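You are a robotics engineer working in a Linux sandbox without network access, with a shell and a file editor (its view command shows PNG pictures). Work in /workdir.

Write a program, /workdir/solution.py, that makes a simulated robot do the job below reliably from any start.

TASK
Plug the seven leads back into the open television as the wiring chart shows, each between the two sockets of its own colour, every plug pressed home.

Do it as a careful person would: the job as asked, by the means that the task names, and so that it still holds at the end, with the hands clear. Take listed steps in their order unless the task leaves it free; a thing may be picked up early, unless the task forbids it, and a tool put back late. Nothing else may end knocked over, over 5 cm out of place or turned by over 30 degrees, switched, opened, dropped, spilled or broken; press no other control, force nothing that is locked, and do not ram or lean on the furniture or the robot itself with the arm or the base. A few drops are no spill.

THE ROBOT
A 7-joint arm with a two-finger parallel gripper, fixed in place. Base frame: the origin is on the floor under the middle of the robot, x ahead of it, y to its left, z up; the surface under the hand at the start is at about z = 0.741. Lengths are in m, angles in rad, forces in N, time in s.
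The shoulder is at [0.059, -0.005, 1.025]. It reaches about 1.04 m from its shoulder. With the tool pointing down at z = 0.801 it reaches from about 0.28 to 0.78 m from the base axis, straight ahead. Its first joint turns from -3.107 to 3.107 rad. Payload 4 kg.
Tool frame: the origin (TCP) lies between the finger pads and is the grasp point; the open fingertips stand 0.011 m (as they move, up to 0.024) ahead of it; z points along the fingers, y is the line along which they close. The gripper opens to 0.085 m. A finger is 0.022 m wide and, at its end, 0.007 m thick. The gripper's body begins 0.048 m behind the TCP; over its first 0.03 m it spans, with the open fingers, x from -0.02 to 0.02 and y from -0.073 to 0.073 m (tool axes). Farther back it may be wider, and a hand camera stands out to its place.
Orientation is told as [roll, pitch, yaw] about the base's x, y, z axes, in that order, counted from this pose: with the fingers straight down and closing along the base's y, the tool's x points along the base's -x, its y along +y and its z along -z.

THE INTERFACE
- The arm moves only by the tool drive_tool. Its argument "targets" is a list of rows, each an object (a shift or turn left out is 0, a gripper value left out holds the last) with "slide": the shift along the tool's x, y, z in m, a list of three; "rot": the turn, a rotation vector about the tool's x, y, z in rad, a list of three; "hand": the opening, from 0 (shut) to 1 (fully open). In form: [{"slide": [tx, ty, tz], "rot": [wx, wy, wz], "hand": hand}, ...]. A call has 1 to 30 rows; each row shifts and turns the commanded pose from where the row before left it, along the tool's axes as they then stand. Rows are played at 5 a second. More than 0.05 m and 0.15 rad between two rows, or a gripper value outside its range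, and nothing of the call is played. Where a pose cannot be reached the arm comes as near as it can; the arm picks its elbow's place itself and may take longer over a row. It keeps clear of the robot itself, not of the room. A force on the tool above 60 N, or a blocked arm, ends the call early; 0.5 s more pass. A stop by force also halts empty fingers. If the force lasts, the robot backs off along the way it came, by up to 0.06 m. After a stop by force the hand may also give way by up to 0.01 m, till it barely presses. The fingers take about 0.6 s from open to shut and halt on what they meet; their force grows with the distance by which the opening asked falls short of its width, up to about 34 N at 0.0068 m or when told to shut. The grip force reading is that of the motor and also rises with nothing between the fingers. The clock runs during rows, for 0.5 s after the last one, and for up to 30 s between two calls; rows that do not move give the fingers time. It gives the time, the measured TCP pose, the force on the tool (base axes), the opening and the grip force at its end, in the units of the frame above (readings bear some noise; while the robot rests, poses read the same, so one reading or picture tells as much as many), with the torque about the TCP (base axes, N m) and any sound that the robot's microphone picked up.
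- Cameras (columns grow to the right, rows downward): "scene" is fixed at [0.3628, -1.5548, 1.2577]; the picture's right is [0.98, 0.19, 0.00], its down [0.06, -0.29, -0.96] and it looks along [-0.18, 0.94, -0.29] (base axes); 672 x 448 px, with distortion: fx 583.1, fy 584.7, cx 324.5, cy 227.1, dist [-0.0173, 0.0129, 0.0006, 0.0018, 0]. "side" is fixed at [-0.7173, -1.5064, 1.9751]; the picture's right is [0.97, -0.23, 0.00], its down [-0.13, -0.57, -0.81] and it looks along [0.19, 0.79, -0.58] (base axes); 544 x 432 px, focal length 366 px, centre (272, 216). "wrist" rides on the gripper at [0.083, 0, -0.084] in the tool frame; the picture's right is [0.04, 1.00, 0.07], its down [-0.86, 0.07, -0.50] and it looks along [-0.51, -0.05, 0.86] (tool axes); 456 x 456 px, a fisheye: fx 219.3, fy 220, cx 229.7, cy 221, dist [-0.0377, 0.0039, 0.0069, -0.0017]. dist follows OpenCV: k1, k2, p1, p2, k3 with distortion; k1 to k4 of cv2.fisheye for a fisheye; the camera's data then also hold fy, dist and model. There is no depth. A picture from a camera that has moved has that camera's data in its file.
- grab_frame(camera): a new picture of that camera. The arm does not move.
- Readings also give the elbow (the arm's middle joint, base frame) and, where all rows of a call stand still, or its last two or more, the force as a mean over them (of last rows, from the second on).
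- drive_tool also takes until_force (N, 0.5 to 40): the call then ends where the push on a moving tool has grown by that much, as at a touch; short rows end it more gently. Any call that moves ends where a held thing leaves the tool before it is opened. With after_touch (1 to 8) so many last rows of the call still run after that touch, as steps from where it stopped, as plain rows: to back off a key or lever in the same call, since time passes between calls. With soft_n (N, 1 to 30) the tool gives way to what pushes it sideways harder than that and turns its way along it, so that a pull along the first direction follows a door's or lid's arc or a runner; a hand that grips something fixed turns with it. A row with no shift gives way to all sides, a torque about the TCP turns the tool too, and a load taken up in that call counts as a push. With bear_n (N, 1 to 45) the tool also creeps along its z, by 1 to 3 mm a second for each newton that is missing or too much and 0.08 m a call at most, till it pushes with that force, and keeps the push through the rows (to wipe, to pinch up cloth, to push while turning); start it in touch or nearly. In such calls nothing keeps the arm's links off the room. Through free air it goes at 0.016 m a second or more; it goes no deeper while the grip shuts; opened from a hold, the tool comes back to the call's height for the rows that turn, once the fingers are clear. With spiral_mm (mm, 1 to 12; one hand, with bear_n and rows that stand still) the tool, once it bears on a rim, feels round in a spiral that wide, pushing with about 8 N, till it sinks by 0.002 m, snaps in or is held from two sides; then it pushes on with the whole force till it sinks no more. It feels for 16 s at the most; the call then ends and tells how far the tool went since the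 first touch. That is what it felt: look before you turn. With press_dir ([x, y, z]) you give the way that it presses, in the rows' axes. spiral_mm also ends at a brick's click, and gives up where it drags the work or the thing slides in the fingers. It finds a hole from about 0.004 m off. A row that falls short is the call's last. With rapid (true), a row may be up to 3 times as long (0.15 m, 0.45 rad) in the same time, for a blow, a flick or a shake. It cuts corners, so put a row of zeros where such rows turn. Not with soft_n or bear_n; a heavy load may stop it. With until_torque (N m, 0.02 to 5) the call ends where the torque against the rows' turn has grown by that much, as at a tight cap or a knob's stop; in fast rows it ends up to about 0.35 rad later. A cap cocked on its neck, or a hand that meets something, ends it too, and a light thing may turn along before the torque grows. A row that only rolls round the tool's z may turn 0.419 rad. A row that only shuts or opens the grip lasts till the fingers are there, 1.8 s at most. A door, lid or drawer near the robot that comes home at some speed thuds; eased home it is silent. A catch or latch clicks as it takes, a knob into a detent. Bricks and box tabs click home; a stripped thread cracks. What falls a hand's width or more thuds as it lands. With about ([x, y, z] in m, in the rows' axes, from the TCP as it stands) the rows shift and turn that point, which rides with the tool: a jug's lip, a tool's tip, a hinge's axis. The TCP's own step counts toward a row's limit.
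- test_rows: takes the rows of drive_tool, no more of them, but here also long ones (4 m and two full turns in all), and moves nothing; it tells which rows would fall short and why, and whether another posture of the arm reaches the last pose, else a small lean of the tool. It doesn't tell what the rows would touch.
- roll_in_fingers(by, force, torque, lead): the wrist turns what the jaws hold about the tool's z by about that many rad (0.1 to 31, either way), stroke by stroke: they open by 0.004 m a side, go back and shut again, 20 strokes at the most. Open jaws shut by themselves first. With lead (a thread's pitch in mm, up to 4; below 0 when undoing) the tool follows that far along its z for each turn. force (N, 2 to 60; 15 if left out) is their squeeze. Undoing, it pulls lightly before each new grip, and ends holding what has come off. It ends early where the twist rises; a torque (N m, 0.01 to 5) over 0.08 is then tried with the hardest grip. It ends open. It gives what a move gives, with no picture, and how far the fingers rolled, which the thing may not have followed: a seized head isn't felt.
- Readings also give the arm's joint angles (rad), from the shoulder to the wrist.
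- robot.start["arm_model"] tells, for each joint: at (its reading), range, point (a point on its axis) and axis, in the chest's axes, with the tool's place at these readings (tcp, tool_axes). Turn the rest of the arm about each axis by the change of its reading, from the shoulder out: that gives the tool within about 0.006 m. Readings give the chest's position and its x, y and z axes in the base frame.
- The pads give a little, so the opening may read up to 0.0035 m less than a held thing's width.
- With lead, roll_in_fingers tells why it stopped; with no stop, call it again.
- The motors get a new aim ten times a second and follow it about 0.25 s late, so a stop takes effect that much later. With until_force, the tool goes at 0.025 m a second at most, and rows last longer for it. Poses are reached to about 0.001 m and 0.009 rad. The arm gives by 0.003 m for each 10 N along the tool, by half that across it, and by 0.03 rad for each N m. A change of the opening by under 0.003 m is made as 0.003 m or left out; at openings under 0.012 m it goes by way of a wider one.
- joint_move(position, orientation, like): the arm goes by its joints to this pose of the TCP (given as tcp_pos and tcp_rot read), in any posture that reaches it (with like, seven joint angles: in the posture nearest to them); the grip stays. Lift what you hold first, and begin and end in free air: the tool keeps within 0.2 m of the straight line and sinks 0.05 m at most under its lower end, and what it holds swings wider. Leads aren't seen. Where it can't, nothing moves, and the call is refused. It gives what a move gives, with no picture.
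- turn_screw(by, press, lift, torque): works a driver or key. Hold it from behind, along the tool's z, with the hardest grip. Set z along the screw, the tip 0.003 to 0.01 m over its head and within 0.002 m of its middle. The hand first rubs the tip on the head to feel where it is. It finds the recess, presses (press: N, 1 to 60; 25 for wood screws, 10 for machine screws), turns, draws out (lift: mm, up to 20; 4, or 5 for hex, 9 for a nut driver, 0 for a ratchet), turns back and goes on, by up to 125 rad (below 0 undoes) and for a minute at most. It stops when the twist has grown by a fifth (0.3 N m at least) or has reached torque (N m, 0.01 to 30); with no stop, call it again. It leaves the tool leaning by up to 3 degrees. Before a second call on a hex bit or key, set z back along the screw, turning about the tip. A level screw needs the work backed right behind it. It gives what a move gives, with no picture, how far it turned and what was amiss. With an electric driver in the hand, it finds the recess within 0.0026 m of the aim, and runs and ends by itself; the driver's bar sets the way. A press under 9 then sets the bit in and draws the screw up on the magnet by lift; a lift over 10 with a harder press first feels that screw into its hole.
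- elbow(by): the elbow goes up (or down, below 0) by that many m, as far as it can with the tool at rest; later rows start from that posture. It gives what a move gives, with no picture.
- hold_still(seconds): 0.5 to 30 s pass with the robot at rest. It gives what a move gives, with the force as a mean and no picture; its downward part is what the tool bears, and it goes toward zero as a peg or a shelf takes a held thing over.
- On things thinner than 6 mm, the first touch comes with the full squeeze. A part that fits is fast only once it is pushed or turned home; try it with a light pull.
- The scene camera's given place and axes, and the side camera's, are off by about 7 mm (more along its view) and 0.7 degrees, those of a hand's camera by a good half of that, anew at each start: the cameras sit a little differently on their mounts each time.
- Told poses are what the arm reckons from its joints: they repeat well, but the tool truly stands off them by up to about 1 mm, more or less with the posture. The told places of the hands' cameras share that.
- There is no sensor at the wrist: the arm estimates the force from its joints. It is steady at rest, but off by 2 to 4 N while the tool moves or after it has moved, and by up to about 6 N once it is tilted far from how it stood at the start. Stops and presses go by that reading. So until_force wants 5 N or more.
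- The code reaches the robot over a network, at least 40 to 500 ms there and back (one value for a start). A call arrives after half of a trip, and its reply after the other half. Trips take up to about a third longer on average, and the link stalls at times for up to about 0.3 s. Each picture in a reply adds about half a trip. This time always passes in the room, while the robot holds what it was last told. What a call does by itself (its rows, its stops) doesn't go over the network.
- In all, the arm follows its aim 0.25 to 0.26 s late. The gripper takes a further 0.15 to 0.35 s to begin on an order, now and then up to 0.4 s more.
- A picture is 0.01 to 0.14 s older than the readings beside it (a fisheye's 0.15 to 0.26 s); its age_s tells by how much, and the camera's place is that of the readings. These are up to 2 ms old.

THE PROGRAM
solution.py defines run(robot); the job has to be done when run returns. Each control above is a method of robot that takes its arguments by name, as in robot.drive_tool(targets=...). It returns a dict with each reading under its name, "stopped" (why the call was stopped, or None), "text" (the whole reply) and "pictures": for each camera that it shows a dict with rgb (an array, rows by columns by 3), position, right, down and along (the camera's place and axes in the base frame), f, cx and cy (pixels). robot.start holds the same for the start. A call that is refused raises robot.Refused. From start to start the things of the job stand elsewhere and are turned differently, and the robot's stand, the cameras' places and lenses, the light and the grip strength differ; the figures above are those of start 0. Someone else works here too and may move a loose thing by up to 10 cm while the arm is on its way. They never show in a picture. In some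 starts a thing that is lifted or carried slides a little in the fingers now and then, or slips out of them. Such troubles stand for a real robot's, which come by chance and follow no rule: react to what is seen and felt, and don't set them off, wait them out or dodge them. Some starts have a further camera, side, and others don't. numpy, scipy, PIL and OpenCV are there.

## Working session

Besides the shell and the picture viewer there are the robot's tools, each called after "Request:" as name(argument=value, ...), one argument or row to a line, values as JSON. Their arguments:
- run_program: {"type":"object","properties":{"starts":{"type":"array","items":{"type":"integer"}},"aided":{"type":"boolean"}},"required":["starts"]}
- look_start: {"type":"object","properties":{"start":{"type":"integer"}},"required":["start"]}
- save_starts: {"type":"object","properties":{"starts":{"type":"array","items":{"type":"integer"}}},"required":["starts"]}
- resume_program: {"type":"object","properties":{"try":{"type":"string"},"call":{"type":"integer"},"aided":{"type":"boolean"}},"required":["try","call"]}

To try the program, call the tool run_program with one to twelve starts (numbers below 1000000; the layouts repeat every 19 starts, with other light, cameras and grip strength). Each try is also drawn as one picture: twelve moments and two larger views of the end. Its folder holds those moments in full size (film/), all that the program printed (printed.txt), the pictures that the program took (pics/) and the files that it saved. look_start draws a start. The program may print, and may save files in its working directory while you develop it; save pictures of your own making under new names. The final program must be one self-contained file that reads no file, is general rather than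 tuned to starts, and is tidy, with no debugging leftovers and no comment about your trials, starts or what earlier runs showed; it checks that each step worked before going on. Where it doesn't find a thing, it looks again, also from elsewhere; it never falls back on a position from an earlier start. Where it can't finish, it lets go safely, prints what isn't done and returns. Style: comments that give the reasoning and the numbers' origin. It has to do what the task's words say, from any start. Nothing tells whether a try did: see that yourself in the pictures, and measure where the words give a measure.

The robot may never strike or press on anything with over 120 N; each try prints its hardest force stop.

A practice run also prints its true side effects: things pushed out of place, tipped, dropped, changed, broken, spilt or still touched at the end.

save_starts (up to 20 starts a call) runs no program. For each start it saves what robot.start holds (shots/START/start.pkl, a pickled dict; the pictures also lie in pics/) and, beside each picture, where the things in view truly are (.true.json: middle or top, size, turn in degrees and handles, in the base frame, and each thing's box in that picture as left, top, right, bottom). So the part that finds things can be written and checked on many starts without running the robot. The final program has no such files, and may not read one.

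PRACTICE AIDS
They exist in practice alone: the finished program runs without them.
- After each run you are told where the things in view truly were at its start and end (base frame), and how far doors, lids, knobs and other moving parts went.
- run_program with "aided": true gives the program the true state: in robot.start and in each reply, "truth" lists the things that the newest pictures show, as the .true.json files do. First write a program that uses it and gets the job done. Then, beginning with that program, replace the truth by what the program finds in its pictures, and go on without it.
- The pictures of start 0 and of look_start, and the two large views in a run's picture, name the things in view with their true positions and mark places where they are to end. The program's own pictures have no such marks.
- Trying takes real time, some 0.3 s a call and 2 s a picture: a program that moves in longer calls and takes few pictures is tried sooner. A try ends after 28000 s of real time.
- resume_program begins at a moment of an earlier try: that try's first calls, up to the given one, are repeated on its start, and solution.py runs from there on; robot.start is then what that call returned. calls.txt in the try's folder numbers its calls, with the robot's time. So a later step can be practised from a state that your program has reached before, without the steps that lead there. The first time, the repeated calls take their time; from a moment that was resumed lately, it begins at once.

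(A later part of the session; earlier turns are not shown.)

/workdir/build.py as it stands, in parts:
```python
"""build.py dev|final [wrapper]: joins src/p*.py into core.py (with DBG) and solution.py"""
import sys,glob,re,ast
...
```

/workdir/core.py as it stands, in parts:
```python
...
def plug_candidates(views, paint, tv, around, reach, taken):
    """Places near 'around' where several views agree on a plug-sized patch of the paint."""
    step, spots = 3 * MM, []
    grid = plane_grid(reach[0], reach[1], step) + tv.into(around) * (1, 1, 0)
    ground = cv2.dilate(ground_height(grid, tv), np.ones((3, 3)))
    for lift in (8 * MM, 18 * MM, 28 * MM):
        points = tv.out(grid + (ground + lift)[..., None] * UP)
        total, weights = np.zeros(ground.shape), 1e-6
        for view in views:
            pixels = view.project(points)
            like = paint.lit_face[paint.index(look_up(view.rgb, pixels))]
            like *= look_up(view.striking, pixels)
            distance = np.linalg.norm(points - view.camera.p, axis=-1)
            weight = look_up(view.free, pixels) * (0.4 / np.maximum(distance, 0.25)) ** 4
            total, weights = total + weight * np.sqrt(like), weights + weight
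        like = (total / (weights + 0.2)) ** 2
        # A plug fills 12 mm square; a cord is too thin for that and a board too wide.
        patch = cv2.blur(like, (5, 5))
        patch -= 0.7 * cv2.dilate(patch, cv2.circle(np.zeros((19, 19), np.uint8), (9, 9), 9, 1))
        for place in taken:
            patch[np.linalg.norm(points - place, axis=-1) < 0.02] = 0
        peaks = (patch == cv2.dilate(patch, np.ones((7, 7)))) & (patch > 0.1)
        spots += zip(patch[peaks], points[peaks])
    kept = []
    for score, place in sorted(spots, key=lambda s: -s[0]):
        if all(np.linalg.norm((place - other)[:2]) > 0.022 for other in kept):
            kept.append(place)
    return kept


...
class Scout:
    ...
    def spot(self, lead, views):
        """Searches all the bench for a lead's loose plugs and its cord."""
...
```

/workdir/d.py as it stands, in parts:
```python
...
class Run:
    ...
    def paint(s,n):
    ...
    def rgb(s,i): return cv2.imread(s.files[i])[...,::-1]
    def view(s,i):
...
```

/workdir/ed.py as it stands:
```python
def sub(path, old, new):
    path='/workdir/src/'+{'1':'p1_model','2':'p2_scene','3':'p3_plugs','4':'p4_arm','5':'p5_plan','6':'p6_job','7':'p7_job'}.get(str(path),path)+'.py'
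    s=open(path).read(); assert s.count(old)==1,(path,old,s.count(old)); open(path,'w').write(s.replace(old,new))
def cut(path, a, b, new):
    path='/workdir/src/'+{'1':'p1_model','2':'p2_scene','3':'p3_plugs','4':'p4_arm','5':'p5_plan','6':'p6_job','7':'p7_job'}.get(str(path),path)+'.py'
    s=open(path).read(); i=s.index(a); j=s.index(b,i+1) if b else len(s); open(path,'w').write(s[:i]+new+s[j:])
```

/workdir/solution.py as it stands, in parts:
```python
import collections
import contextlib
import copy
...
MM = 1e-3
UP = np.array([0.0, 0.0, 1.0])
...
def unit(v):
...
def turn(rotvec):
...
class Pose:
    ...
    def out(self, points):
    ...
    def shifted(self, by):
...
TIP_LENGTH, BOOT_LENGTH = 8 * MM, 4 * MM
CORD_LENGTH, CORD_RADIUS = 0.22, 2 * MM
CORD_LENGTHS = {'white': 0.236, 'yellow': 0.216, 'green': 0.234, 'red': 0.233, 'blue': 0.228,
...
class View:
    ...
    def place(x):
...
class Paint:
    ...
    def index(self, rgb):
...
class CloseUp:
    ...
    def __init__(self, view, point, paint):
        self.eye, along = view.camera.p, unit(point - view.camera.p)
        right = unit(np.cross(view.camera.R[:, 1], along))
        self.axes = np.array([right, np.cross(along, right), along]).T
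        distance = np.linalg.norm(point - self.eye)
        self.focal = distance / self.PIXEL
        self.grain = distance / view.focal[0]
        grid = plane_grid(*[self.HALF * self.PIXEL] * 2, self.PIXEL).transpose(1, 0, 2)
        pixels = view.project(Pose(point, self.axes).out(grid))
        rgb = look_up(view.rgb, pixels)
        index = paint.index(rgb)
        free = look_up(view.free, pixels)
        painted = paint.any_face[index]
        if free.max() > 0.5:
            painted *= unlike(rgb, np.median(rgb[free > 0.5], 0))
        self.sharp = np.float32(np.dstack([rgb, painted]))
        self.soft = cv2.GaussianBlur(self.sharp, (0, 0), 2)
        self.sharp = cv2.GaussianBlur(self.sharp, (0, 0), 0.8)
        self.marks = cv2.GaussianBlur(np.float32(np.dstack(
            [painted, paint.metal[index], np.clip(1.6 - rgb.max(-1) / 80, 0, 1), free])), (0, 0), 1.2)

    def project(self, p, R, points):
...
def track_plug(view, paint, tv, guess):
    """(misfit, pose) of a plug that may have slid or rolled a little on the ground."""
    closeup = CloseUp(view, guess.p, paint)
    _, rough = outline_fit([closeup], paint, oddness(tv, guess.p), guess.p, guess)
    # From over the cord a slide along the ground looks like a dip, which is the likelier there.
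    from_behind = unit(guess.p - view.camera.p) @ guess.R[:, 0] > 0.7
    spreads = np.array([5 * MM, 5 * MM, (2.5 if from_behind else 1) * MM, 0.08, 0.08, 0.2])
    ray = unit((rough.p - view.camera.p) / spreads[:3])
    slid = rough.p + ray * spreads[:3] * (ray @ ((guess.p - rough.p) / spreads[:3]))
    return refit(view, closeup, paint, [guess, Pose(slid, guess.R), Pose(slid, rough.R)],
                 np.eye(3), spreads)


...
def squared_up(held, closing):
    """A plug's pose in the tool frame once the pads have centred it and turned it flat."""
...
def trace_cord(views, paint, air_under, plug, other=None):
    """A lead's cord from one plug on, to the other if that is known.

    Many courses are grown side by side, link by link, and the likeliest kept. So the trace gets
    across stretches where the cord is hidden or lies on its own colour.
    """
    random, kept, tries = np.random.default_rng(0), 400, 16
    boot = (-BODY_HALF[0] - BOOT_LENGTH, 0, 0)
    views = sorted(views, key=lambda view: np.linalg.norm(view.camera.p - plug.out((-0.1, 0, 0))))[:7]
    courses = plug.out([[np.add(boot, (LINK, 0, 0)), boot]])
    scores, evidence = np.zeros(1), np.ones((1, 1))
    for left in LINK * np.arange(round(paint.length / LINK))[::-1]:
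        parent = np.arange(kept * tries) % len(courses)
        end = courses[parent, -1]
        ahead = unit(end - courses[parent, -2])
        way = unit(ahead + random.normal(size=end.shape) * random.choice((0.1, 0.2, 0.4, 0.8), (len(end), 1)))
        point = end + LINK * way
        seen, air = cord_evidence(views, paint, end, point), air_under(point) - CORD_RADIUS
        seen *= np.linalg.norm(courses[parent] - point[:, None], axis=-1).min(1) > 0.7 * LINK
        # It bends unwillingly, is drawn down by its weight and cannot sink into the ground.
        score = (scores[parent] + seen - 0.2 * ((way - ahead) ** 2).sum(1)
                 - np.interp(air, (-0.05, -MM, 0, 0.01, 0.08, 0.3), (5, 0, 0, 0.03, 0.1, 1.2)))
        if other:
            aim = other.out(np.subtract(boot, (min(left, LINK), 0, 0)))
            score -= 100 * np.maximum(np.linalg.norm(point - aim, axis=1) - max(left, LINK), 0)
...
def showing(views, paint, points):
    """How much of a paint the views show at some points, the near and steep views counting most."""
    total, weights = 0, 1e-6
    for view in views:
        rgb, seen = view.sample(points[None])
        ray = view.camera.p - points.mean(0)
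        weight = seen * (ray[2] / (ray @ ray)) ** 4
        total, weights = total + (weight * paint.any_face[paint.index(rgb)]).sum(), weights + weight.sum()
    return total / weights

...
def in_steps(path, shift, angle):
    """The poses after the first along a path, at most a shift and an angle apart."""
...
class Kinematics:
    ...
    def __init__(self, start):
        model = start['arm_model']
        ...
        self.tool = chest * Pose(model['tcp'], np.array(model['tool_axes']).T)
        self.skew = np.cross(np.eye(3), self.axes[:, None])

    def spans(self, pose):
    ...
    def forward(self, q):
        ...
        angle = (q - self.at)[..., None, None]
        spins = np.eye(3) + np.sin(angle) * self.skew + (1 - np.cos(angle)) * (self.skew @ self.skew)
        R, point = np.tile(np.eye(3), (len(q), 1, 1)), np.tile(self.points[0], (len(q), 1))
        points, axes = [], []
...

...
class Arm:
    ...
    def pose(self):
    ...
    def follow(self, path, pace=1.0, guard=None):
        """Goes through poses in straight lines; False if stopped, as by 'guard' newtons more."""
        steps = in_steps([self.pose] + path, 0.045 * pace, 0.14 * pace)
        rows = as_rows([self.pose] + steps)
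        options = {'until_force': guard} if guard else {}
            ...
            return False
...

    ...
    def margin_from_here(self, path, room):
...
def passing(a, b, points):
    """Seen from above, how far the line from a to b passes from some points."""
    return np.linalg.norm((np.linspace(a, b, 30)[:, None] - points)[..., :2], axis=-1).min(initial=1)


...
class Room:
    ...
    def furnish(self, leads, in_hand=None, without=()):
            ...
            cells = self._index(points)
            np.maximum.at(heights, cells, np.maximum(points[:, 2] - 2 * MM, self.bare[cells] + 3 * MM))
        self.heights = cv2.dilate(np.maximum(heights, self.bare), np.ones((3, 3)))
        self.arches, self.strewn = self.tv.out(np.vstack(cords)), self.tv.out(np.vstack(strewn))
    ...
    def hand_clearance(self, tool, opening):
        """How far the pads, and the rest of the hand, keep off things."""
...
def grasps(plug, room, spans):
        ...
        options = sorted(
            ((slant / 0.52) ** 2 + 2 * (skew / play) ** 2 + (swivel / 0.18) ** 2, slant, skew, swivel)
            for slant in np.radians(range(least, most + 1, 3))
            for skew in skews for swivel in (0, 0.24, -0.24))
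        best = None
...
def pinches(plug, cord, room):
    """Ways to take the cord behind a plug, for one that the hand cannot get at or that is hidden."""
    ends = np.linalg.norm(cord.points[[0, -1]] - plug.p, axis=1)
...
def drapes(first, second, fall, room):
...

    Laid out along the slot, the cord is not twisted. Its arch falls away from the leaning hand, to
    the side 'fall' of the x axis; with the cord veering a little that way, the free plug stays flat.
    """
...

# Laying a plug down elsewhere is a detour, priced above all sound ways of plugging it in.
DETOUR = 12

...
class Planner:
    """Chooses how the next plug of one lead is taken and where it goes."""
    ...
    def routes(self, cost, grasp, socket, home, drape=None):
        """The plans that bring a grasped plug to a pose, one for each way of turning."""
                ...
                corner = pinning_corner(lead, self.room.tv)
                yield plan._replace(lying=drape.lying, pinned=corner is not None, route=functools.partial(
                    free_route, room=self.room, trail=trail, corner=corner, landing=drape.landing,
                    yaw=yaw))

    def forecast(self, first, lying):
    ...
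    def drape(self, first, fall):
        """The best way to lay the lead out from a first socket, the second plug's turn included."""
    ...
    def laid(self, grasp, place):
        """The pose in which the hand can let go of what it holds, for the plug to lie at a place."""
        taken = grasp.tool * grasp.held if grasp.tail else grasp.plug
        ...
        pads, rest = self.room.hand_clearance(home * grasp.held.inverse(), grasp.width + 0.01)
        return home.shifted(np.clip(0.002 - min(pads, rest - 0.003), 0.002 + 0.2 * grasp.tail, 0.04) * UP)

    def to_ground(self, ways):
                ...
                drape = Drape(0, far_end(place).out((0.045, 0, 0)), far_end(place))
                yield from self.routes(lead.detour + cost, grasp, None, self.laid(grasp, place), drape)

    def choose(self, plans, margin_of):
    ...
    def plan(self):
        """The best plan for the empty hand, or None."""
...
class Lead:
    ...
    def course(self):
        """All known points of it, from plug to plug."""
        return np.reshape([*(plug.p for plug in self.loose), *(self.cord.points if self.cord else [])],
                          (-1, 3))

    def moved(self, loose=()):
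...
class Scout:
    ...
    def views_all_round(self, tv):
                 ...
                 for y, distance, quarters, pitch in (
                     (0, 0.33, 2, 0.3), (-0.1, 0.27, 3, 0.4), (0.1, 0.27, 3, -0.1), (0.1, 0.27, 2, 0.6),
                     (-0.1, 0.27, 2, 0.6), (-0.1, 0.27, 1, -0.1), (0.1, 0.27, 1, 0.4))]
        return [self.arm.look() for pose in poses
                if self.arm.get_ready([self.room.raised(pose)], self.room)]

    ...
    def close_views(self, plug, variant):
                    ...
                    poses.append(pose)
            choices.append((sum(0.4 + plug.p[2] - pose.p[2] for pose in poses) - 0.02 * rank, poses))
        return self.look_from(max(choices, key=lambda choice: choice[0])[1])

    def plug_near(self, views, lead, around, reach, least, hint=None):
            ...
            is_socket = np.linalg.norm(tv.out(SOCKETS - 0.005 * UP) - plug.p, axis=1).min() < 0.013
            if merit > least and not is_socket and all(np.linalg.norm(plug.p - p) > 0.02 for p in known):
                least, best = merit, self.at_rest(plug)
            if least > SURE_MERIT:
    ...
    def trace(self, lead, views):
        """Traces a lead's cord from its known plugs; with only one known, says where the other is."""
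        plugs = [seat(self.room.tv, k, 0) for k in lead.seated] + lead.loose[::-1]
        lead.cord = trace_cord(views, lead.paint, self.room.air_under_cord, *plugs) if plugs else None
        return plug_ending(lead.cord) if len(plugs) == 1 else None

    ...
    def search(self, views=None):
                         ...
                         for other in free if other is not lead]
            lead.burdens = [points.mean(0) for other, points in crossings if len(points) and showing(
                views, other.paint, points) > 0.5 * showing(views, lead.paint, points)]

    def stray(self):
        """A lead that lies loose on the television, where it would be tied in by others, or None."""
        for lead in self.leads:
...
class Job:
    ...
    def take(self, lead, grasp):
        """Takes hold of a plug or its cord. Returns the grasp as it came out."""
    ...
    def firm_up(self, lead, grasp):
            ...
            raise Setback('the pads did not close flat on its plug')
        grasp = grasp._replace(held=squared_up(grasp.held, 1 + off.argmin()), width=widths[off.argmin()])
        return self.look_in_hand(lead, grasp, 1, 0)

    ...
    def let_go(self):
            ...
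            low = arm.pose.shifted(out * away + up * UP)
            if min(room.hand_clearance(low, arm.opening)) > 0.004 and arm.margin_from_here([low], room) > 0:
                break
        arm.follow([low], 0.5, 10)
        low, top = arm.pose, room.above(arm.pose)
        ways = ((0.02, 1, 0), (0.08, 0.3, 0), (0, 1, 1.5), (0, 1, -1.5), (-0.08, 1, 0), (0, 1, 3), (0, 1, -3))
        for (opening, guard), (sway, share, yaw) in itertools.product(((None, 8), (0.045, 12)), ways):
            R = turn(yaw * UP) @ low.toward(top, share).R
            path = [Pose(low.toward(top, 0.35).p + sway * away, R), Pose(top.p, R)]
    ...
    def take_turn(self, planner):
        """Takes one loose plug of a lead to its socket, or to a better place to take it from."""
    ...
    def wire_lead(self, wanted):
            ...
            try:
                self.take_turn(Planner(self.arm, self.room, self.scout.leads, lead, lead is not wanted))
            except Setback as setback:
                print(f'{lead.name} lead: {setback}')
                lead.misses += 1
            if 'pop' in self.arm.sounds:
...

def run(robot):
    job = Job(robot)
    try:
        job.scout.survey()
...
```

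```bash
cd /workdir; export OMP_NUM_THREADS=1 OPENBLAS_NUM_THREADS=1; cat > e6.py <<'E'
from ed import *
sub(1,'import collections\n','''"""Plugs seven leads into an open television, each between the two sockets of its colour.

All seeing is done with the wrist camera: the fixed ones are too far off for a 12 mm plug.

1. Survey. The television is found by its boards. Its slots then serve to calibrate the camera,
   and its sockets' colours give the wiring. The chart and the leads are located.
2. Take. A plug is looked at from close by and taken from behind. As it lies flat and has to go in
   upright, the hand slants against it. A planner picks the grasp, the socket and the arm's posture.
3. Carry. With a lead's first plug, the cord is laid out so that the second will be easy to take.
   A plug that cannot be plugged in from where it lies is first laid down somewhere better.
4. Press. The plug is seen once more in the fingers, feels for the slot, and is pressed with up to
   about 50 N until it is heard to snap.
5. Check. At the end no slot may be left showing. A step that fails makes the hand put down what
   it holds, and the lead has another turn.

Lengths are in metres, angles in radians and forces in newtons, unless they are marked otherwise.
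"""
import collections
''')
sub(1,"CORD_LENGTH, CORD_RADIUS = 0.22","# The cords from boot to boot: a typical one, and each by its colour.\nCORD_LENGTH, CORD_RADIUS = 0.22")
sub(3,'''        self.marks = cv2.GaussianBlur(np.float32(np.dstack(
            [painted, paint.metal[index], np.clip(1.6 - rgb.max(-1) / 80, 0, 1), free])), (0, 0), 1.2)
''','''        black = np.clip(1.6 - rgb.max(-1) / 80, 0, 1)
        self.marks = cv2.GaussianBlur(
            np.float32(np.dstack([painted, paint.metal[index], black, free])), (0, 0), 1.2)
''')
sub(3,'''    views = sorted(views, key=lambda view: np.linalg.norm(view.camera.p - plug.out((-0.1, 0, 0))))[:7]
''','''    middle = plug.out((-0.1, 0, 0))
    views = sorted(views, key=lambda view: np.linalg.norm(view.camera.p - middle))[:7]
''')
sub(3,'''        way = unit(ahead + random.normal(size=end.shape) * random.choice((0.1, 0.2, 0.4, 0.8), (len(end), 1)))
''','''        bend = random.normal(size=end.shape) * random.choice((0.1, 0.2, 0.4, 0.8), (len(end), 1))
        way = unit(ahead + bend)
''')
sub(3,'''        total, weights = total + (weight * paint.any_face[paint.index(rgb)]).sum(), weights + weight.sum()
''','''        total += (weight * paint.any_face[paint.index(rgb)]).sum()
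        weights += weight.sum()
''')
sub(3,"    # From over the cord a slide along the ground looks like a dip, which is the likelier there.\n",
"    # Seen along its axis, a plug that slides looks like one that is pressed down. As the hand is\n    # then over the cord and may well bear on it, the height is left more free.\n")
sub(4,'''        spins = np.eye(3) + np.sin(angle) * self.skew + (1 - np.cos(angle)) * (self.skew @ self.skew)
''','''        spins = np.eye(3) + np.sin(angle) * self.skew + (1 - np.cos(angle)) * self.skew_twice
''')
sub(4,"self.axes[:, None])\n","self.axes[:, None])     # for Rodrigues' formula\n        self.skew_twice = self.skew @ self.skew\n")
sub(4,'''        steps = in_steps([self.pose] + path, 0.045 * pace, 0.14 * pace)
''','''        steps = in_steps([self.pose] + path, 0.045 * pace, 0.14 * pace)     # within a row's limits
''')
sub(5,'''    return np.linalg.norm((np.linspace(a, b, 30)[:, None] - points)[..., :2], axis=-1).min(initial=1)
''','''    offsets = np.linspace(a, b, 30)[:, None] - points
    return np.linalg.norm(offsets[..., :2], axis=-1).min(initial=1)
''')
sub(5,'''            np.maximum.at(heights, cells, np.maximum(points[:, 2] - 2 * MM, self.bare[cells] + 3 * MM))
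''','''            tops = np.maximum(points[:, 2] - 2 * MM, self.bare[cells] + 3 * MM)
            np.maximum.at(heights, cells, tops)
''')
sub(5,'''            ((slant / 0.52) ** 2 + 2 * (skew / play) ** 2 + (swivel / 0.18) ** 2, slant, skew, swivel)
''','''            ((slant / 0.52) ** 2 + 2 * (skew / play) ** 2 + (swivel / 0.18) ** 2,
             slant, skew, swivel)
''')
sub(5,'Ways to take the cord behind a plug, for one that the hand cannot get at or that is hidden.','Ways to take the cord behind a plug that is hidden, or that the hand cannot get at.')
sub(5,'''Its arch falls away from the leaning hand, to
    the side 'fall' of the x axis; with the cord veering a little that way, the free plug stays flat.''','''Its arch falls away from the leaning hand,
    to the side 'fall' of the x axis. If the cord veers a little that way, the free plug stays flat.''')
sub(5,'''                yield plan._replace(lying=drape.lying, pinned=corner is not None, route=functools.partial(
                    free_route, room=self.room, trail=trail, corner=corner, landing=drape.landing,
                    yaw=yaw))
''','''                route = functools.partial(free_route, room=self.room, trail=trail, corner=corner,
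                                          landing=drape.landing, yaw=yaw)
                yield plan._replace(lying=drape.lying, route=route, pinned=corner is not None)
''')
sub(5,'The pose in which the hand can let go of what it holds, for the plug to lie at a place.','The pose in which to let go of what is held, for the plug to lie at a place.')
sub(5,'''        return home.shifted(np.clip(0.002 - min(pads, rest - 0.003), 0.002 + 0.2 * grasp.tail, 0.04) * UP)
''','''        lacking = 0.002 - min(pads, rest - 0.003)       # the height that the opened hand needs
        return home.shifted(np.clip(lacking, 0.002 + 0.2 * grasp.tail, 0.04) * UP)
''')
sub(5,'''                yield from self.routes(lead.detour + cost, grasp, None, self.laid(grasp, place), drape)
''','''                home = self.laid(grasp, place)
                yield from self.routes(lead.detour + cost, grasp, None, home, drape)
''')
sub(5,'''# Laying a plug down elsewhere is a detour, priced above all sound ways of plugging it in.
''','''# Costs only rank plans. They are scaled so that a slight drawback counts about 1, and a good plan
# comes to under 5. Laying a plug down elsewhere is priced above all sound ways of plugging it in.
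''')
sub(6,'''        return np.reshape([*(plug.p for plug in self.loose), *(self.cord.points if self.cord else [])],
                          (-1, 3))
''','''        cord = self.cord.points if self.cord else []
        return np.reshape([*(plug.p for plug in self.loose), *cord], (-1, 3))
''')
sub(6,'''                     (0, 0.33, 2, 0.3), (-0.1, 0.27, 3, 0.4), (0.1, 0.27, 3, -0.1), (0.1, 0.27, 2, 0.6),
                     (-0.1, 0.27, 2, 0.6), (-0.1, 0.27, 1, -0.1), (0.1, 0.27, 1, 0.4))]
''','''                     (0, 0.33, 2, 0.3), (-0.1, 0.27, 3, 0.4), (0.1, 0.27, 3, -0.1),
                     (0.1, 0.27, 2, 0.6), (-0.1, 0.27, 2, 0.6),
                     (-0.1, 0.27, 1, -0.1), (0.1, 0.27, 1, 0.4))]
''')
sub(6,'''            choices.append((sum(0.4 + plug.p[2] - pose.p[2] for pose in poses) - 0.02 * rank, poses))
''','''            nearness = sum(0.4 + plug.p[2] - pose.p[2] for pose in poses)
            choices.append((nearness - 0.02 * rank, poses))
''')
sub(6,'''            if merit > least and not is_socket and all(np.linalg.norm(plug.p - p) > 0.02 for p in known):
''','''            is_known = any(np.linalg.norm(plug.p - p) < 0.02 for p in known)
            if merit > least and not is_socket and not is_known:
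''')
sub(6,'''"""Traces a lead's cord from its known plugs; with only one known, says where the other is."""''','''"""Traces a lead's cord from its known plugs; from only one, says where the other is."""''')
sub(6,'''        lead.cord = trace_cord(views, lead.paint, self.room.air_under_cord, *plugs) if plugs else None
''','''        air_under = self.room.air_under_cord
        lead.cord = trace_cord(views, lead.paint, air_under, *plugs) if plugs else None
''')
sub(6,'''            lead.burdens = [points.mean(0) for other, points in crossings if len(points) and showing(
                views, other.paint, points) > 0.5 * showing(views, lead.paint, points)]
''','''            lead.burdens = [
                points.mean(0) for other, points in crossings if len(points)
                and showing(views, other.paint, points) > 0.5 * showing(views, lead.paint, points)]
''')
sub(6,'A lead that lies loose on the television, where it would be tied in by others, or None.','A lead that lies loose on the television, where others would tie it in, or None.')
sub(7,'''        grasp = grasp._replace(held=squared_up(grasp.held, 1 + off.argmin()), width=widths[off.argmin()])
''','''        faces = off.argmin()
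        grasp = grasp._replace(held=squared_up(grasp.held, 1 + faces), width=widths[faces])
''')
sub(7,'''            if min(room.hand_clearance(low, arm.opening)) > 0.004 and arm.margin_from_here([low], room) > 0:
''','''            clear = min(room.hand_clearance(low, arm.opening)) > 0.004
            if clear and arm.margin_from_here([low], room) > 0:
''')
sub(7,'''        ways = ((0.02, 1, 0), (0.08, 0.3, 0), (0, 1, 1.5), (0, 1, -1.5), (-0.08, 1, 0), (0, 1, 3), (0, 1, -3))
        for (opening, guard), (sway, share, yaw) in itertools.product(((None, 8), (0.045, 12)), ways):
''','''        # Each way: how far the hand sways back, how much of its lean it gives up, how it turns.
        ways = ((0.02, 1, 0), (0.08, 0.3, 0), (0, 1, 1.5), (0, 1, -1.5), (-0.08, 1, 0),
                (0, 1, 3), (0, 1, -3))
        # 8 N is just over the force reading's error. A second round opens wider and pulls harder.
        rounds = ((None, 8), (0.045, 12))
        for (opening, guard), (sway, share, yaw) in itertools.product(rounds, ways):
''')
sub(7,'''            try:
                self.take_turn(Planner(self.arm, self.room, self.scout.leads, lead, lead is not wanted))
            except Setback as setback:
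''','''            planner = Planner(self.arm, self.room, self.scout.leads, lead, lead is not wanted)
            try:
                self.take_turn(planner)
            except (Setback, np.linalg.LinAlgError) as setback:     # a fit to nothing is singular
''')
sub(7,'''def run(robot):
''','''def run(robot):
    """Does the job, and says what is left undone if it cannot finish."""
''')
E
python3 e6.py; python3 build.py final; awk 'length>100' solution.py; grep -n "DBG" solution.py; python3 -m py_compile solution.py; cat > lint.py <<'E'
import ast,re,builtins,symtable,collections
src=open('solution.py').read(); T=ast.parse(src)
words=collections.Counter(re.findall(r'\w+',re.sub(r'#.*','',src)))
for n in ast.walk(T):
    if isinstance(n,(ast.FunctionDef,ast.ClassDef)) and words[n.name]<2 and not n.name.startswith('__'): print('unused def',n.name)
    if isinstance(n,ast.FunctionDef):
        st={x.id for x in ast.walk(n) if isinstance(x,ast.Name) and isinstance(x.ctx,ast.Store)}|{a.arg for a in n.args.args}; ld={x.id for x in ast.walk(n) if isinstance(x,ast.Name) and isinstance(x.ctx,ast.Load)}
        u=st-ld-{'_','self'}
        if u: print('unused',n.name,u)
    if isinstance(n,ast.Attribute) and isinstance(n.ctx,ast.Store) and words[n.attr]<2: print('attr',n.attr)
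top=symtable.symtable(src,'s','exec'); G={s.get_name() for s in top.get_symbols() if s.is_assigned() or s.is_imported() or s.is_namespace()}
for g in G:
    if words[g]<2: print('unused global',g)
def walk(t):
    for s in t.get_symbols():
        if s.is_global() and s.get_name() not in G and not hasattr(builtins,s.get_name()): print('undefined',t.get_name(),s.get_name())
    for c in t.get_children(): walk(c)
walk(top)
E
python3 lint.py; grep -nE "#.*(start|trial|run|tri(ed|es))|\"\"\".*(trial|runs)" solution.py | head -20; cat t28.py | head -50
```

```text
unused plug_candidates {'score'}
unused def run
unused global run
115:# found anew in every run.
119:# y to the left. Every socket's slot runs along y.
990:        # Blur mixes a thin cord with its ground, so its colour is also tried unmixed.
2383:        # The television starts to slide at about 12 N; a corner of it weighs 17 N.
# smoke test with an ideal fake arm
from d import *
import core
S=int(sys.argv[1]); r=Run(f'012_start{S}'); job,L=job_at(r,1); arm=job.arm; sc=job.scout
class F:
    class Refused(Exception): pass
    def __init__(s): s.st=dict(arm.state); s.start=r.L['start']; s.cmd=arm.pose; s.floor=None; s.w=0.018
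    def put(s,P):
        q=np.array(s.st['joint angles'])[None]
        for _ in range(3): q,_=arm.kinematics.step(q,P)
        s.cmd=P; p=P.p.copy(); f=[0,0,0]; h=''
        if s.floor is not None and p[2]<s.floor[2]:
            d=s.floor[2]-p[2]; ins=np.linalg.norm((p-s.floor)[:2])<0.001; k=min(0.3*d,0.008) if ins else 0
            if k>0.004: k=0.008; h='snap'
            p[2]=s.floor[2]-k; f=[0,0,(d-k)*2200]
        s.st=dict(s.st,tcp_pos=p,tcp_rot=tool_rpy(P.R),stopped=None,ft_force=f,heard=h); s.st['joint angles']=q[0]
    def drive_tool(s,targets,**k):
        assert 1<=len(targets)<=30
        for t in targets:
            assert np.linalg.norm(t.get('slide',0))<=0.05 and np.linalg.norm(t.get('rot',0))<=0.15
            s.put(s.cmd.nudged([*t.get('slide',(0,0,0)),*t.get('rot',(0,0,0))]))
            if 'hand' in t: s.st['grip_width']=max(t['hand']*0.085,s.w); s.floor=None
            if k and rnd.random()<0.01: s.st['stopped']='stopped'; break
        return s.st
    def joint_move(s,position,orientation,like):
        s.st['joint angles']=like; s.put(Pose(position,tool_axes(orientation))); return s.st
rnd=np.random.default_rng(S)
arm.robot=F(); arm.state=arm.robot.st
v=r.view(3); Arm.look=lambda s:v
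sp=pickle.load(open(f'v/sq{S}.pkl','rb'))
for l in sc.leads: l.loose,l.cord,l.burdens=copy.deepcopy(sp[l.name]); l.paint=r.paint(l.name)
sc.lookouts=[(r.view(i),r.tv) for i in range(1,8)]; sc.overview=v
core.tv_shift=lambda *a:None; core.track_plug=lambda v,p,tv,g:(0.1,g); core.fit_held=lambda v,p,h,d:h; core.sight_slots=lambda *a:[]
def pn(s,views,lead,around,reach,least,hint=None):
    if reach[0]>0.3: return hint if lead.seated else copy.deepcopy(sp[lead.name][0][len(lead.loose)])
    return Pose(around,s.g.R) if rnd.random()<0.8 else None
Scout.plug_near=pn
cv=Scout.close_views
def f(s,plug,k): s.g=plug; return cv(s,plug,k)
Scout.close_views=f
ii=Insertion.__init__
def g(s,*a): ii(s,*a); arm.robot.floor=s.top.p+(0.0015 if rnd.random()<0.4 else 0.02,0,0)
Insertion.__init__=g; core._LAST['t0']=0
sc.leads=[L[n] for n in sys.argv[2:]]; job.wire()
```

```bash
cd /workdir; export OMP_NUM_THREADS=1 OPENBLAS_NUM_THREADS=1; python3 - <<'E'
from ed import *
sub(3,"    for score, place in sorted(spots, key=lambda s: -s[0]):","    for _, place in sorted(spots, key=lambda spot: -spot[0]):")
E
python3 build.py dev; (timeout 500 python3 t28.py 22 red brown 2>&1 | grep -E "lead:|Error|Trace|plan " | cut -c1-110 | tail -n 12)
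```

```text
red lead: its plug did not snap in
   plan 6.37 plug [173 258] socket [ 30 -48] w 18 slant 27 g 3.72 tail 0 lean [0.5 0. ] lying [ -16 -245] yaw 
   plan 4.62 plug [ -16 -245] socket [30 62] w 18 slant 33 g 1.82 tail 0 lean [ 0.5 -0. ] lying None yaw 1.45 
   plan none
red lead: the lead was held back or lost on the way
   plan 0.77 plug [30 19] socket [30 62] w 12 slant 18 g 0.37 tail 0 lean [-0.  -0.3] lying None yaw 0.4 orbit
   plan 2.08 plug [30 19] socket [30 62] w 18 slant 18 g 0.37 tail 0 lean [ 0.3 -0. ] lying None yaw 1.97 orbi
   plan none
red lead: the lead was held back or lost on the way
   plan 3.35 plug [12 96] socket [30 62] w 18 slant 36 g 1.46 tail 0 lean [ 0.6 -0. ] lying None yaw -2.05 orb
   plan 1.54 plug [225 315] socket [-12 152] w 18 slant 27 g 1.95 tail 0 lean [0.5 0. ] lying [-89 299] yaw -0
   plan 4.41 plug [-89 299] socket [-98 192] w 18 slant -45 g 2.32 tail 0 lean [ 0.7 -0. ] lying None yaw -1.3
```

Request:
run_program(
  starts=[27,28,29,30,32,35,36,38,39,42,43,45],
  aided=true,
)

```text
start 27: the program ran to its end; ended at 1448 s after 796 calls; force stops 0; side effects: none; picture: runs/020_start27/film.png
truly, at the start (base frame, m): brown lead middle [0.374, 0.324, 0.749]; brown plug middle [0.249, 0.308, 0.752], turned -82.0 degrees; brown plug middle [0.498, 0.342, 0.752], turned -82.0 degrees; pink lead middle [0.351, 0.419, 0.749]; pink plug middle [0.231, 0.389, 0.752], turned -76.0 degrees; pink plug middle [0.472, 0.45, 0.752], turned -76.0 degrees; red lead middle [0.455, 0.423, 0.749]; red plug middle [0.327, 0.385, 0.752], turned -73.0 degrees; red plug middle [0.582, 0.464, 0.752], turned -73.0 degrees; blue lead middle [0.617, -0.273, 0.749]; blue plug middle [0.502, -0.335, 0.752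], turned -61.0 degrees; blue plug middle [0.73, -0.207, 0.752], turned -59.0 degrees; green lead middle [0.418, 0.484, 0.749]; green plug middle [0.286, 0.46, 0.752], turned -79.0 degrees; green plug middle [0.549, 0.512, 0.752], turned -79.0 degrees; yellow lead middle [0.606, -0.172, 0.749]
truly, at the end (base frame, m): brown lead middle [0.326, 0.182, 0.84]; brown plug middle [0.389, 0.199, 0.792], turned 111.0 degrees; brown plug middle [0.295, 0.208, 0.792], turned -70.0 degrees; pink lead middle [0.495, 0.191, 0.854]; pink plug middle [0.447, 0.22, 0.792], turned -72.0 degrees; pink plug middle [0.529, 0.178, 0.792], turned -70.0 degrees; red lead middle [0.456, 0.088, 0.841]; red plug middle [0.496, 0.025, 0.792], turned 108.0 degrees; red plug middle [0.459, 0.129, 0.792], turned -69.0 degrees; blue lead middle [0.542, 0.028, 0.854]; blue plug middle [0.561, 0.088, 0.792], turned -70.0 degrees; blue plug middle [0.54, -0.014, 0.792], turned -70.0 degrees; green lead middle [0.401, 0.071, 0.831]; green plug middle [0.348, 0.06, 0.792], turned 107.0 degrees; green plug middle [0.444, 0.007, 0.792], turned -70.0 degrees; yellow lead middle [0.412, -0.006, 0.838]
                                                                                                                                                                                                                                                                                                                                                                                                                                                                                                                                                                                                                                                                                                                                                                                                                                                                                                                                                                                                                                                                                                                                                                                                                                                        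                                                                                                                                                                                                                                                                                                                                                                                                                                                                                                                                                                                                                                                                                                                                                                                                                                                                                                                                                                                                                                                                                                                                                                                                                                                                                                                                          .

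start 28: the program ran to its end; ended at 1983 s after 969 calls; force stops 0; side effects: none; picture: runs/020_start28/film.png
truly, at the start (base frame, m): brown lead middle [0.59, 0.213, 0.745]; brown plug middle [0.464, 0.224, 0.748], turned -95.0 degrees; brown plug middle [0.715, 0.204, 0.748], turned -95.0 degrees; pink lead middle [0.525, 0.29, 0.745]; pink plug middle [0.4, 0.291, 0.748], turned -90.0 degrees; pink plug middle [0.649, 0.29, 0.748], turned -90.0 degrees; red lead middle [0.629, 0.274, 0.746]; red plug middle [0.495, 0.28, 0.75], turned -92.0 degrees; red plug middle [0.762, 0.267, 0.748], turned -93.0 degrees; blue lead middle [0.519, -0.45, 0.745]; blue plug middle [0.392, -0.418, 0.748], turned -103.0 degrees; blue plug middle [0.647, -0.479, 0.748], turned -103.0 degrees; green lead middle [0.63, 0.336, 0.745]; green plug middle [0.497, 0.332, 0.748], turned -88.0 degrees; green plug middle [0.764, 0.343, 0.748], turned -88.0 degrees; yellow lead middle [0.628, -0.302, 0.745]
truly, at the end (base frame, m): brown lead middle [0.48, 0.108, 0.851]; brown plug middle [0.447, 0.136, 0.788], turned -91.0 degrees; brown plug middle [0.533, 0.096, 0.789], turned -91.0 degrees; pink lead middle [0.619, 0.076, 0.843]; pink plug middle [0.657, 0.029, 0.789], turned -90.0 degrees; pink plug middle [0.595, 0.096, 0.789], turned -92.0 degrees; red lead middle [0.583, -0.055, 0.854]; red plug middle [0.576, -0.104, 0.788], turned -88.0 degrees; red plug middle [0.575, 0.006, 0.788], turned 88.0 degrees; blue lead middle [0.618, -0.104, 0.806]; blue plug middle [0.658, -0.066, 0.789], turned -91.0 degrees; blue plug middle [0.604, -0.157, 0.789], turned 92.0 degrees; green lead middle [0.467, -0.067, 0.851]; green plug middle [0.447, -0.021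, 0.789], turned 93.0 degrees; green plug middle [0.521, -0.105, 0.788], turned -92.0 degrees; yellow lead middle [0.477, -0.121, 0.849]
                                                                                                                                                                                                                                                                                                                                                                                                                                                                                                                                                                                                                                                                                                                                                                                                                                                                                                                                                                                                                                                                                                                                                                                                                                                                                                                                                                                                                                                                                                                                                                                                                                                                                                                                                                                                                                                                                                                                                                                                                                                                                                                                                                                                                                                                                                                                                       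                                                                                                                                                                                                                                           .

start 29: the program ran to its end; ended at 2065 s after 1100 calls; force stops 0; side effects: none; picture: runs/020_start29/film.png
truly, at the start (base frame, m): brown lead middle [0.448, 0.239, 0.742]; brown plug middle [0.322, 0.233, 0.745], turned -87.0 degrees; brown plug middle [0.574, 0.247, 0.745], turned -87.0 degrees; pink lead middle [0.549, 0.367, 0.742]; pink plug middle [0.431, 0.328, 0.745], turned -71.0 degrees; pink plug middle [0.666, 0.408, 0.745], turned -71.0 degrees; red lead middle [0.536, 0.274, 0.742]; red plug middle [0.404, 0.254, 0.745], turned -81.0 degrees; red plug middle [0.668, 0.296, 0.745], turned -81.0 degrees; blue lead middle [0.488, -0.406, 0.742]; blue plug middle [0.357, -0.409, 0.745], turned -88.0 degrees; blue plug middle [0.619, -0.4, 0.745], turned -88.0 degrees; green lead middle [0.544, 0.438, 0.742]; green plug middle [0.411, 0.424, 0.745], turned -83.0 degrees; green plug middle [0.676, 0.456, 0.745], turned -83.0 degrees; yellow lead middle [0.526, -0.298, 0.743]
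truly, at the end (base frame, m): brown lead middle [0.356, 0.108, 0.835]; brown plug middle [0.421, 0.112, 0.785], turned 101.0 degrees; brown plug middle [0.33, 0.138, 0.785], turned -80.0 degrees; pink lead middle [0.52, 0.124, 0.82]; pink plug middle [0.555, 0.066, 0.785], turned 98.0 degrees; pink plug middle [0.482, 0.122, 0.785], turned -82.0 degrees; red lead middle [0.472, -0.044, 0.833]; red plug middle [0.495, -0.077, 0.786], turned 100.0 degrees; red plug middle [0.477, 0.03, 0.785], turned -79.0 degrees; blue lead middle [0.543, -0.087, 0.846]; blue plug middle [0.57, -0.028, 0.785], turned -80.0 degrees; blue plug middle [0.532, -0.125, 0.785], turned -79.0 degrees; green lead middle [0.379, -0.057, 0.838]; green plug middle [0.356, -0.017, 0.786], turned 102.0 degrees; green plug middle [0.441, -0.087, 0.786], turned -82.0 degrees; yellow lead middle [0.403, -0.092, 0.828]
                                                                                                                                                                                                                                                                                                                                                                                                                                                                                                                                                                                                                                                                                                                                                                                                                                                                                                                                                                                                                                                                                                                                                                                                                                                                                                                                                                                                                                                                                                                                                          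                                                                                                                                                                                                                                                                                                                                                                                                                                                                                                                                                                                                                                                                                                                                                                                                                                                                                                                                                                                                                                        .

start 30: the program ran to its end; ended at 2073 s after 988 calls; force stops 0; side effects: none; picture: runs/020_start30/film.png
truly, at the start (base frame, m): brown lead middle [0.499, 0.324, 0.747]; brown plug middle [0.373, 0.331, 0.75], turned -93.0 degrees; brown plug middle [0.625, 0.319, 0.75], turned -93.0 degrees; pink lead middle [0.434, 0.41, 0.748]; pink plug middle [0.311, 0.39, 0.75], turned -80.0 degrees; pink plug middle [0.556, 0.43, 0.752], turned -81.0 degrees; red lead middle [0.527, 0.395, 0.748]; red plug middle [0.394, 0.404, 0.754], turned -94.0 degrees; red plug middle [0.661, 0.388, 0.75], turned -94.0 degrees; blue lead middle [0.499, -0.354, 0.747]; blue plug middle [0.371, -0.384, 0.75], turned -77.0 degrees; blue plug middle [0.626, -0.323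, 0.75], turned -77.0 degrees; green lead middle [0.508, 0.441, 0.747]; green plug middle [0.374, 0.452, 0.75], turned -94.0 degrees; green plug middle [0.641, 0.434, 0.75], turned -94.0 degrees; yellow lead middle [0.643, -0.177, 0.747]
truly, at the end (base frame, m): brown lead middle [0.497, 0.235, 0.821]; brown plug middle [0.517, 0.207, 0.79], turned -85.0 degrees; brown plug middle [0.429, 0.242, 0.79], turned -85.0 degrees; pink lead middle [0.606, 0.192, 0.847]; pink plug middle [0.645, 0.148, 0.79], turned -85.0 degrees; pink plug middle [0.579, 0.211, 0.79], turned -88.0 degrees; red lead middle [0.554, 0.064, 0.852]; red plug middle [0.565, 0.12, 0.791], turned 92.0 degrees; red plug middle [0.572, 0.01, 0.79], turned -86.0 degrees; blue lead middle [0.617, -0.003, 0.85]; blue plug middle [0.651, 0.053, 0.791], turned -86.0 degrees; blue plug middle [0.603, -0.04, 0.79], turned -85.0 degrees; green lead middle [0.459, 0.052, 0.842]; green plug middle [0.439, 0.085, 0.791], turned 96.0 degrees; green plug middle [0.517, 0.007, 0.791], turned -85.0 degrees; yellow lead middle [0.46, -0.039, 0.841]
                                                                                                                                                                                                                                                                                                                                                                                                                                                                                                                                                                                                                                                                                                                                                                                                                                                                                                                                                                                                                                                                                                                                                                                                                                                                                                                         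                                                                                                                                                                                                                                                                                                                                                                                                                                                                                                                                                                                                                                                                                                                                                                                                                                                                                                                                                                                                                                                                                                                                                                                                                                                                         .

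start 32: the program ran to its end; ended at 2523 s after 1264 calls; force stops 0; side effects: none; picture: runs/020_start32/film.png
truly, at the start (base frame, m): brown lead middle [0.582, 0.124, 0.75]; brown plug middle [0.456, 0.133, 0.753], turned -94.0 degrees; brown plug middle [0.708, 0.117, 0.753], turned -94.0 degrees; pink lead middle [0.728, 0.217, 0.75]; pink plug middle [0.604, 0.218, 0.753], turned -90.0 degrees; pink plug middle [0.852, 0.218, 0.753], turned -90.0 degrees; red lead middle [0.678, 0.163, 0.75]; red plug middle [0.545, 0.151, 0.753], turned -82.0 degrees; red plug middle [0.811, 0.177, 0.753], turned -84.0 degrees; blue lead middle [0.616, -0.467, 0.75]; blue plug middle [0.49, -0.432, 0.753], turned -108.0 degrees; blue plug middle [0.745, -0.479, 0.753], turned -88.0 degrees; green lead middle [0.734, 0.145, 0.75]; green plug middle [0.6, 0.144, 0.753], turned -88.0 degrees; green plug middle [0.868, 0.146, 0.753], turned -90.0 degrees; yellow lead middle [0.55, -0.453, 0.752]
truly, at the end (base frame, m): brown lead middle [0.579, 0.052, 0.845]; brown plug middle [0.516, 0.067, 0.793], turned -97.0 degrees; brown plug middle [0.596, 0.017, 0.793], turned 83.0 degrees; pink lead middle [0.687, -0.041, 0.853]; pink plug middle [0.711, -0.065, 0.793], turned 82.0 degrees; pink plug middle [0.657, 0.009, 0.793], turned 81.0 degrees; red lead middle [0.61, -0.143, 0.858]; red plug middle [0.613, -0.187, 0.794], turned -96.0 degrees; red plug middle [0.627, -0.078, 0.794], turned 81.0 degrees; blue lead middle [0.659, -0.193, 0.813]; blue plug middle [0.699, -0.159, 0.793], turned -99.0 degrees; blue plug middle [0.634, -0.242, 0.793], turned 85.0 degrees; green lead middle [0.517, -0.142, 0.845]; green plug middle [0.496, -0.088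, 0.793], turned -94.0 degrees; green plug middle [0.558, -0.18, 0.794], turned 85.0 degrees; yellow lead middle [0.504, -0.199, 0.855]
                                                                                                                                                                                                                                                                                                                                                                                                                                                                                                                                                                                                                                                                                                                                                                                                                                                                                                                                                                                                                                                                                                                                                                                                                                                                                                                                                                                                                                                                                                                                                                                                                                                                                                                                                                                                                                                                                                                                                                                                                                                                                                                                                                                                                                                                                                                                                        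                                                                                                                                                                                                                                          .

start 35: the program ran to its end; ended at 2345 s after 1016 calls; force stops 0; side effects: none; picture: runs/020_start35/film.png
truly, at the start (base frame, m): brown lead middle [0.432, 0.095, 0.745]; brown plug middle [0.31, 0.126, 0.748], turned -104.0 degrees; brown plug middle [0.554, 0.067, 0.748], turned -104.0 degrees; pink lead middle [0.41, 0.167, 0.745]; pink plug middle [0.286, 0.172, 0.748], turned -92.0 degrees; pink plug middle [0.534, 0.162, 0.748], turned -94.0 degrees; red lead middle [0.512, 0.162, 0.747]; red plug middle [0.393, 0.217, 0.748], turned -124.0 degrees; red plug middle [0.641, 0.133, 0.748], turned -98.0 degrees; blue lead middle [0.371, -0.55, 0.745]; blue plug middle [0.25, -0.5, 0.75], turned -112.0 degrees; blue plug middle [0.493, -0.599, 0.748], turned -113.0 degrees; green lead middle [0.494, 0.24, 0.745]; green plug middle [0.36, 0.244, 0.748], turned -91.0 degrees; green plug middle [0.628, 0.239, 0.748], turned -91.0 degrees; yellow lead middle [0.316, -0.433, 0.745]
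truly, at the end (base frame, m): brown lead middle [0.3, 0.0, 0.841]; brown plug middle [0.361, -0.012, 0.788], turned 86.0 degrees; brown plug middle [0.279, 0.036, 0.788], turned -95.0 degrees; pink lead middle [0.453, -0.03, 0.833]; pink plug middle [0.423, -0.018, 0.788], turned 85.0 degrees; pink plug middle [0.478, -0.091, 0.788], turned -97.0 degrees; red lead middle [0.384, -0.185, 0.833]; red plug middle [0.384, -0.215, 0.788], turned 85.0 degrees; red plug middle [0.395, -0.106, 0.788], turned -94.0 degrees; blue lead middle [0.426, -0.233, 0.854]; blue plug middle [0.469, -0.186, 0.789], turned -95.0 degrees; blue plug middle [0.407, -0.269, 0.789], turned -95.0 degrees; green lead middle [0.306, -0.136, 0.836]; green plug middle [0.265, -0.121, 0.789], turned 83.0 degrees; green plug middle [0.33, -0.209, 0.789], turned -95.0 degrees; yellow lead middle [0.297, -0.205, 0.833]
                                                                                                                                                                                                                                                                                                                                                                                                                                                                                                                                                                                                                                                                                                                                                                                                                                                                                                                                                                                                                                                                                                                                                                                                                                                                                                                                                                                                                                                                                                                                                         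                                                                                                                                                                                                                                                                                                                                                                                                                                                                                                                                                                                                                                                                                                                                                                                                                                                                                                                                                                                                                                         .

start 36: the program ran to its end; ended at 2938 s after 1325 calls; force stops 0; side effects: none; picture: runs/020_start36/film.png
truly, at the start (base frame, m): brown lead middle [0.58, 0.085, 0.749]; brown plug middle [0.464, 0.134, 0.752], turned -114.0 degrees; brown plug middle [0.696, 0.038, 0.752], turned -115.0 degrees; pink lead middle [0.6, 0.18, 0.751]; pink plug middle [0.477, 0.171, 0.752], turned -92.0 degrees; pink plug middle [0.716, 0.219, 0.752], turned -64.0 degrees; red lead middle [0.649, 0.175, 0.749]; red plug middle [0.521, 0.214, 0.752], turned -106.0 degrees; red plug middle [0.777, 0.139, 0.752], turned -105.0 degrees; blue lead middle [0.413, -0.548, 0.749]; blue plug middle [0.288, -0.51, 0.752], turned -106.0 degrees; blue plug middle [0.539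, -0.584, 0.752], turned -106.0 degrees; green lead middle [0.535, 0.28, 0.749]; green plug middle [0.401, 0.278, 0.752], turned -88.0 degrees; green plug middle [0.668, 0.286, 0.752], turned -88.0 degrees; yellow lead middle [0.507, -0.411, 0.749]
truly, at the end (base frame, m): brown lead middle [0.441, 0.028, 0.843]; brown plug middle [0.503, 0.009, 0.793], turned 81.0 degrees; brown plug middle [0.426, 0.064, 0.792], turned -99.0 degrees; pink lead middle [0.591, -0.053, 0.853]; pink plug middle [0.564, -0.001, 0.792], turned -102.0 degrees; pink plug middle [0.614, -0.078, 0.792], turned -101.0 degrees; red lead middle [0.512, -0.151, 0.853]; red plug middle [0.529, -0.086, 0.792], turned -102.0 degrees; red plug middle [0.51, -0.195, 0.793], turned -102.0 degrees; blue lead middle [0.577, -0.215, 0.843]; blue plug middle [0.598, -0.171, 0.793], turned -100.0 degrees; blue plug middle [0.529, -0.25, 0.793], turned -100.0 degrees; green lead middle [0.448, -0.109, 0.836]; green plug middle [0.399, -0.091, 0.793], turned 77.0 degrees; green plug middle [0.456, -0.184, 0.793], turned -100.0 degrees; yellow lead middle [0.403, -0.204, 0.856]
                                                                                                                                                                                                                                                                                                                                                                                                                                                                                                                                                                                                                                                                                                                                                                                                                                                                                                                                                                                                                                                                                                                                                                                                                                                                                    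                                                                                                                                                                                                                                                                                                                                                                                                                                                                                                                                                                                                                                                                                                                                                                                                                                                                                                                                                                                                                                                                                                                                                                                                                                                                                                              .

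start 38: the program ran to its end; ended at 1829 s after 852 calls; force stops 0; side effects: none; picture: runs/020_start38/film.png
truly, at the start (base frame, m): brown lead middle [0.448, 0.144, 0.735]; brown plug middle [0.325, 0.174, 0.738], turned -104.0 degrees; brown plug middle [0.57, 0.115, 0.738], turned -104.0 degrees; pink lead middle [0.473, 0.243, 0.735]; pink plug middle [0.352, 0.271, 0.738], turned -102.0 degrees; pink plug middle [0.594, 0.218, 0.738], turned -102.0 degrees; red lead middle [0.562, 0.161, 0.735]; red plug middle [0.439, 0.211, 0.738], turned -112.0 degrees; red plug middle [0.687, 0.113, 0.738], turned -112.0 degrees; blue lead middle [0.329, -0.496, 0.735]; blue plug middle [0.202, -0.464, 0.738], turned -104.0 degrees; blue plug middle [0.456, -0.526, 0.738], turned -104.0 degrees; green lead middle [0.505, 0.305, 0.735]; green plug middle [0.376, 0.341, 0.738], turned -105.0 degrees; green plug middle [0.635, 0.272, 0.738], turned -105.0 degrees; yellow lead middle [0.431, -0.425, 0.735]
truly, at the end (base frame, m): brown lead middle [0.37, 0.037, 0.828]; brown plug middle [0.433, 0.024, 0.778], turned 84.0 degrees; brown plug middle [0.352, 0.074, 0.778], turned -95.0 degrees; pink lead middle [0.525, -0.03, 0.84]; pink plug middle [0.495, 0.017, 0.778], turned -98.0 degrees; pink plug middle [0.549, -0.057, 0.778], turned -97.0 degrees; red lead middle [0.44, -0.144, 0.823]; red plug middle [0.464, -0.07, 0.778], turned 85.0 degrees; red plug middle [0.452, -0.179, 0.778], turned -97.0 degrees; blue lead middle [0.492, -0.202, 0.838]; blue plug middle [0.537, -0.151, 0.778], turned 85.0 degrees; blue plug middle [0.473, -0.234, 0.778], turned -95.0 degrees; green lead middle [0.349, -0.123, 0.836]; green plug middle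 [0.334, -0.082, 0.778], turned 86.0 degrees; green plug middle [0.397, -0.173, 0.778], turned -97.0 degrees; yellow lead middle [0.342, -0.195, 0.839]
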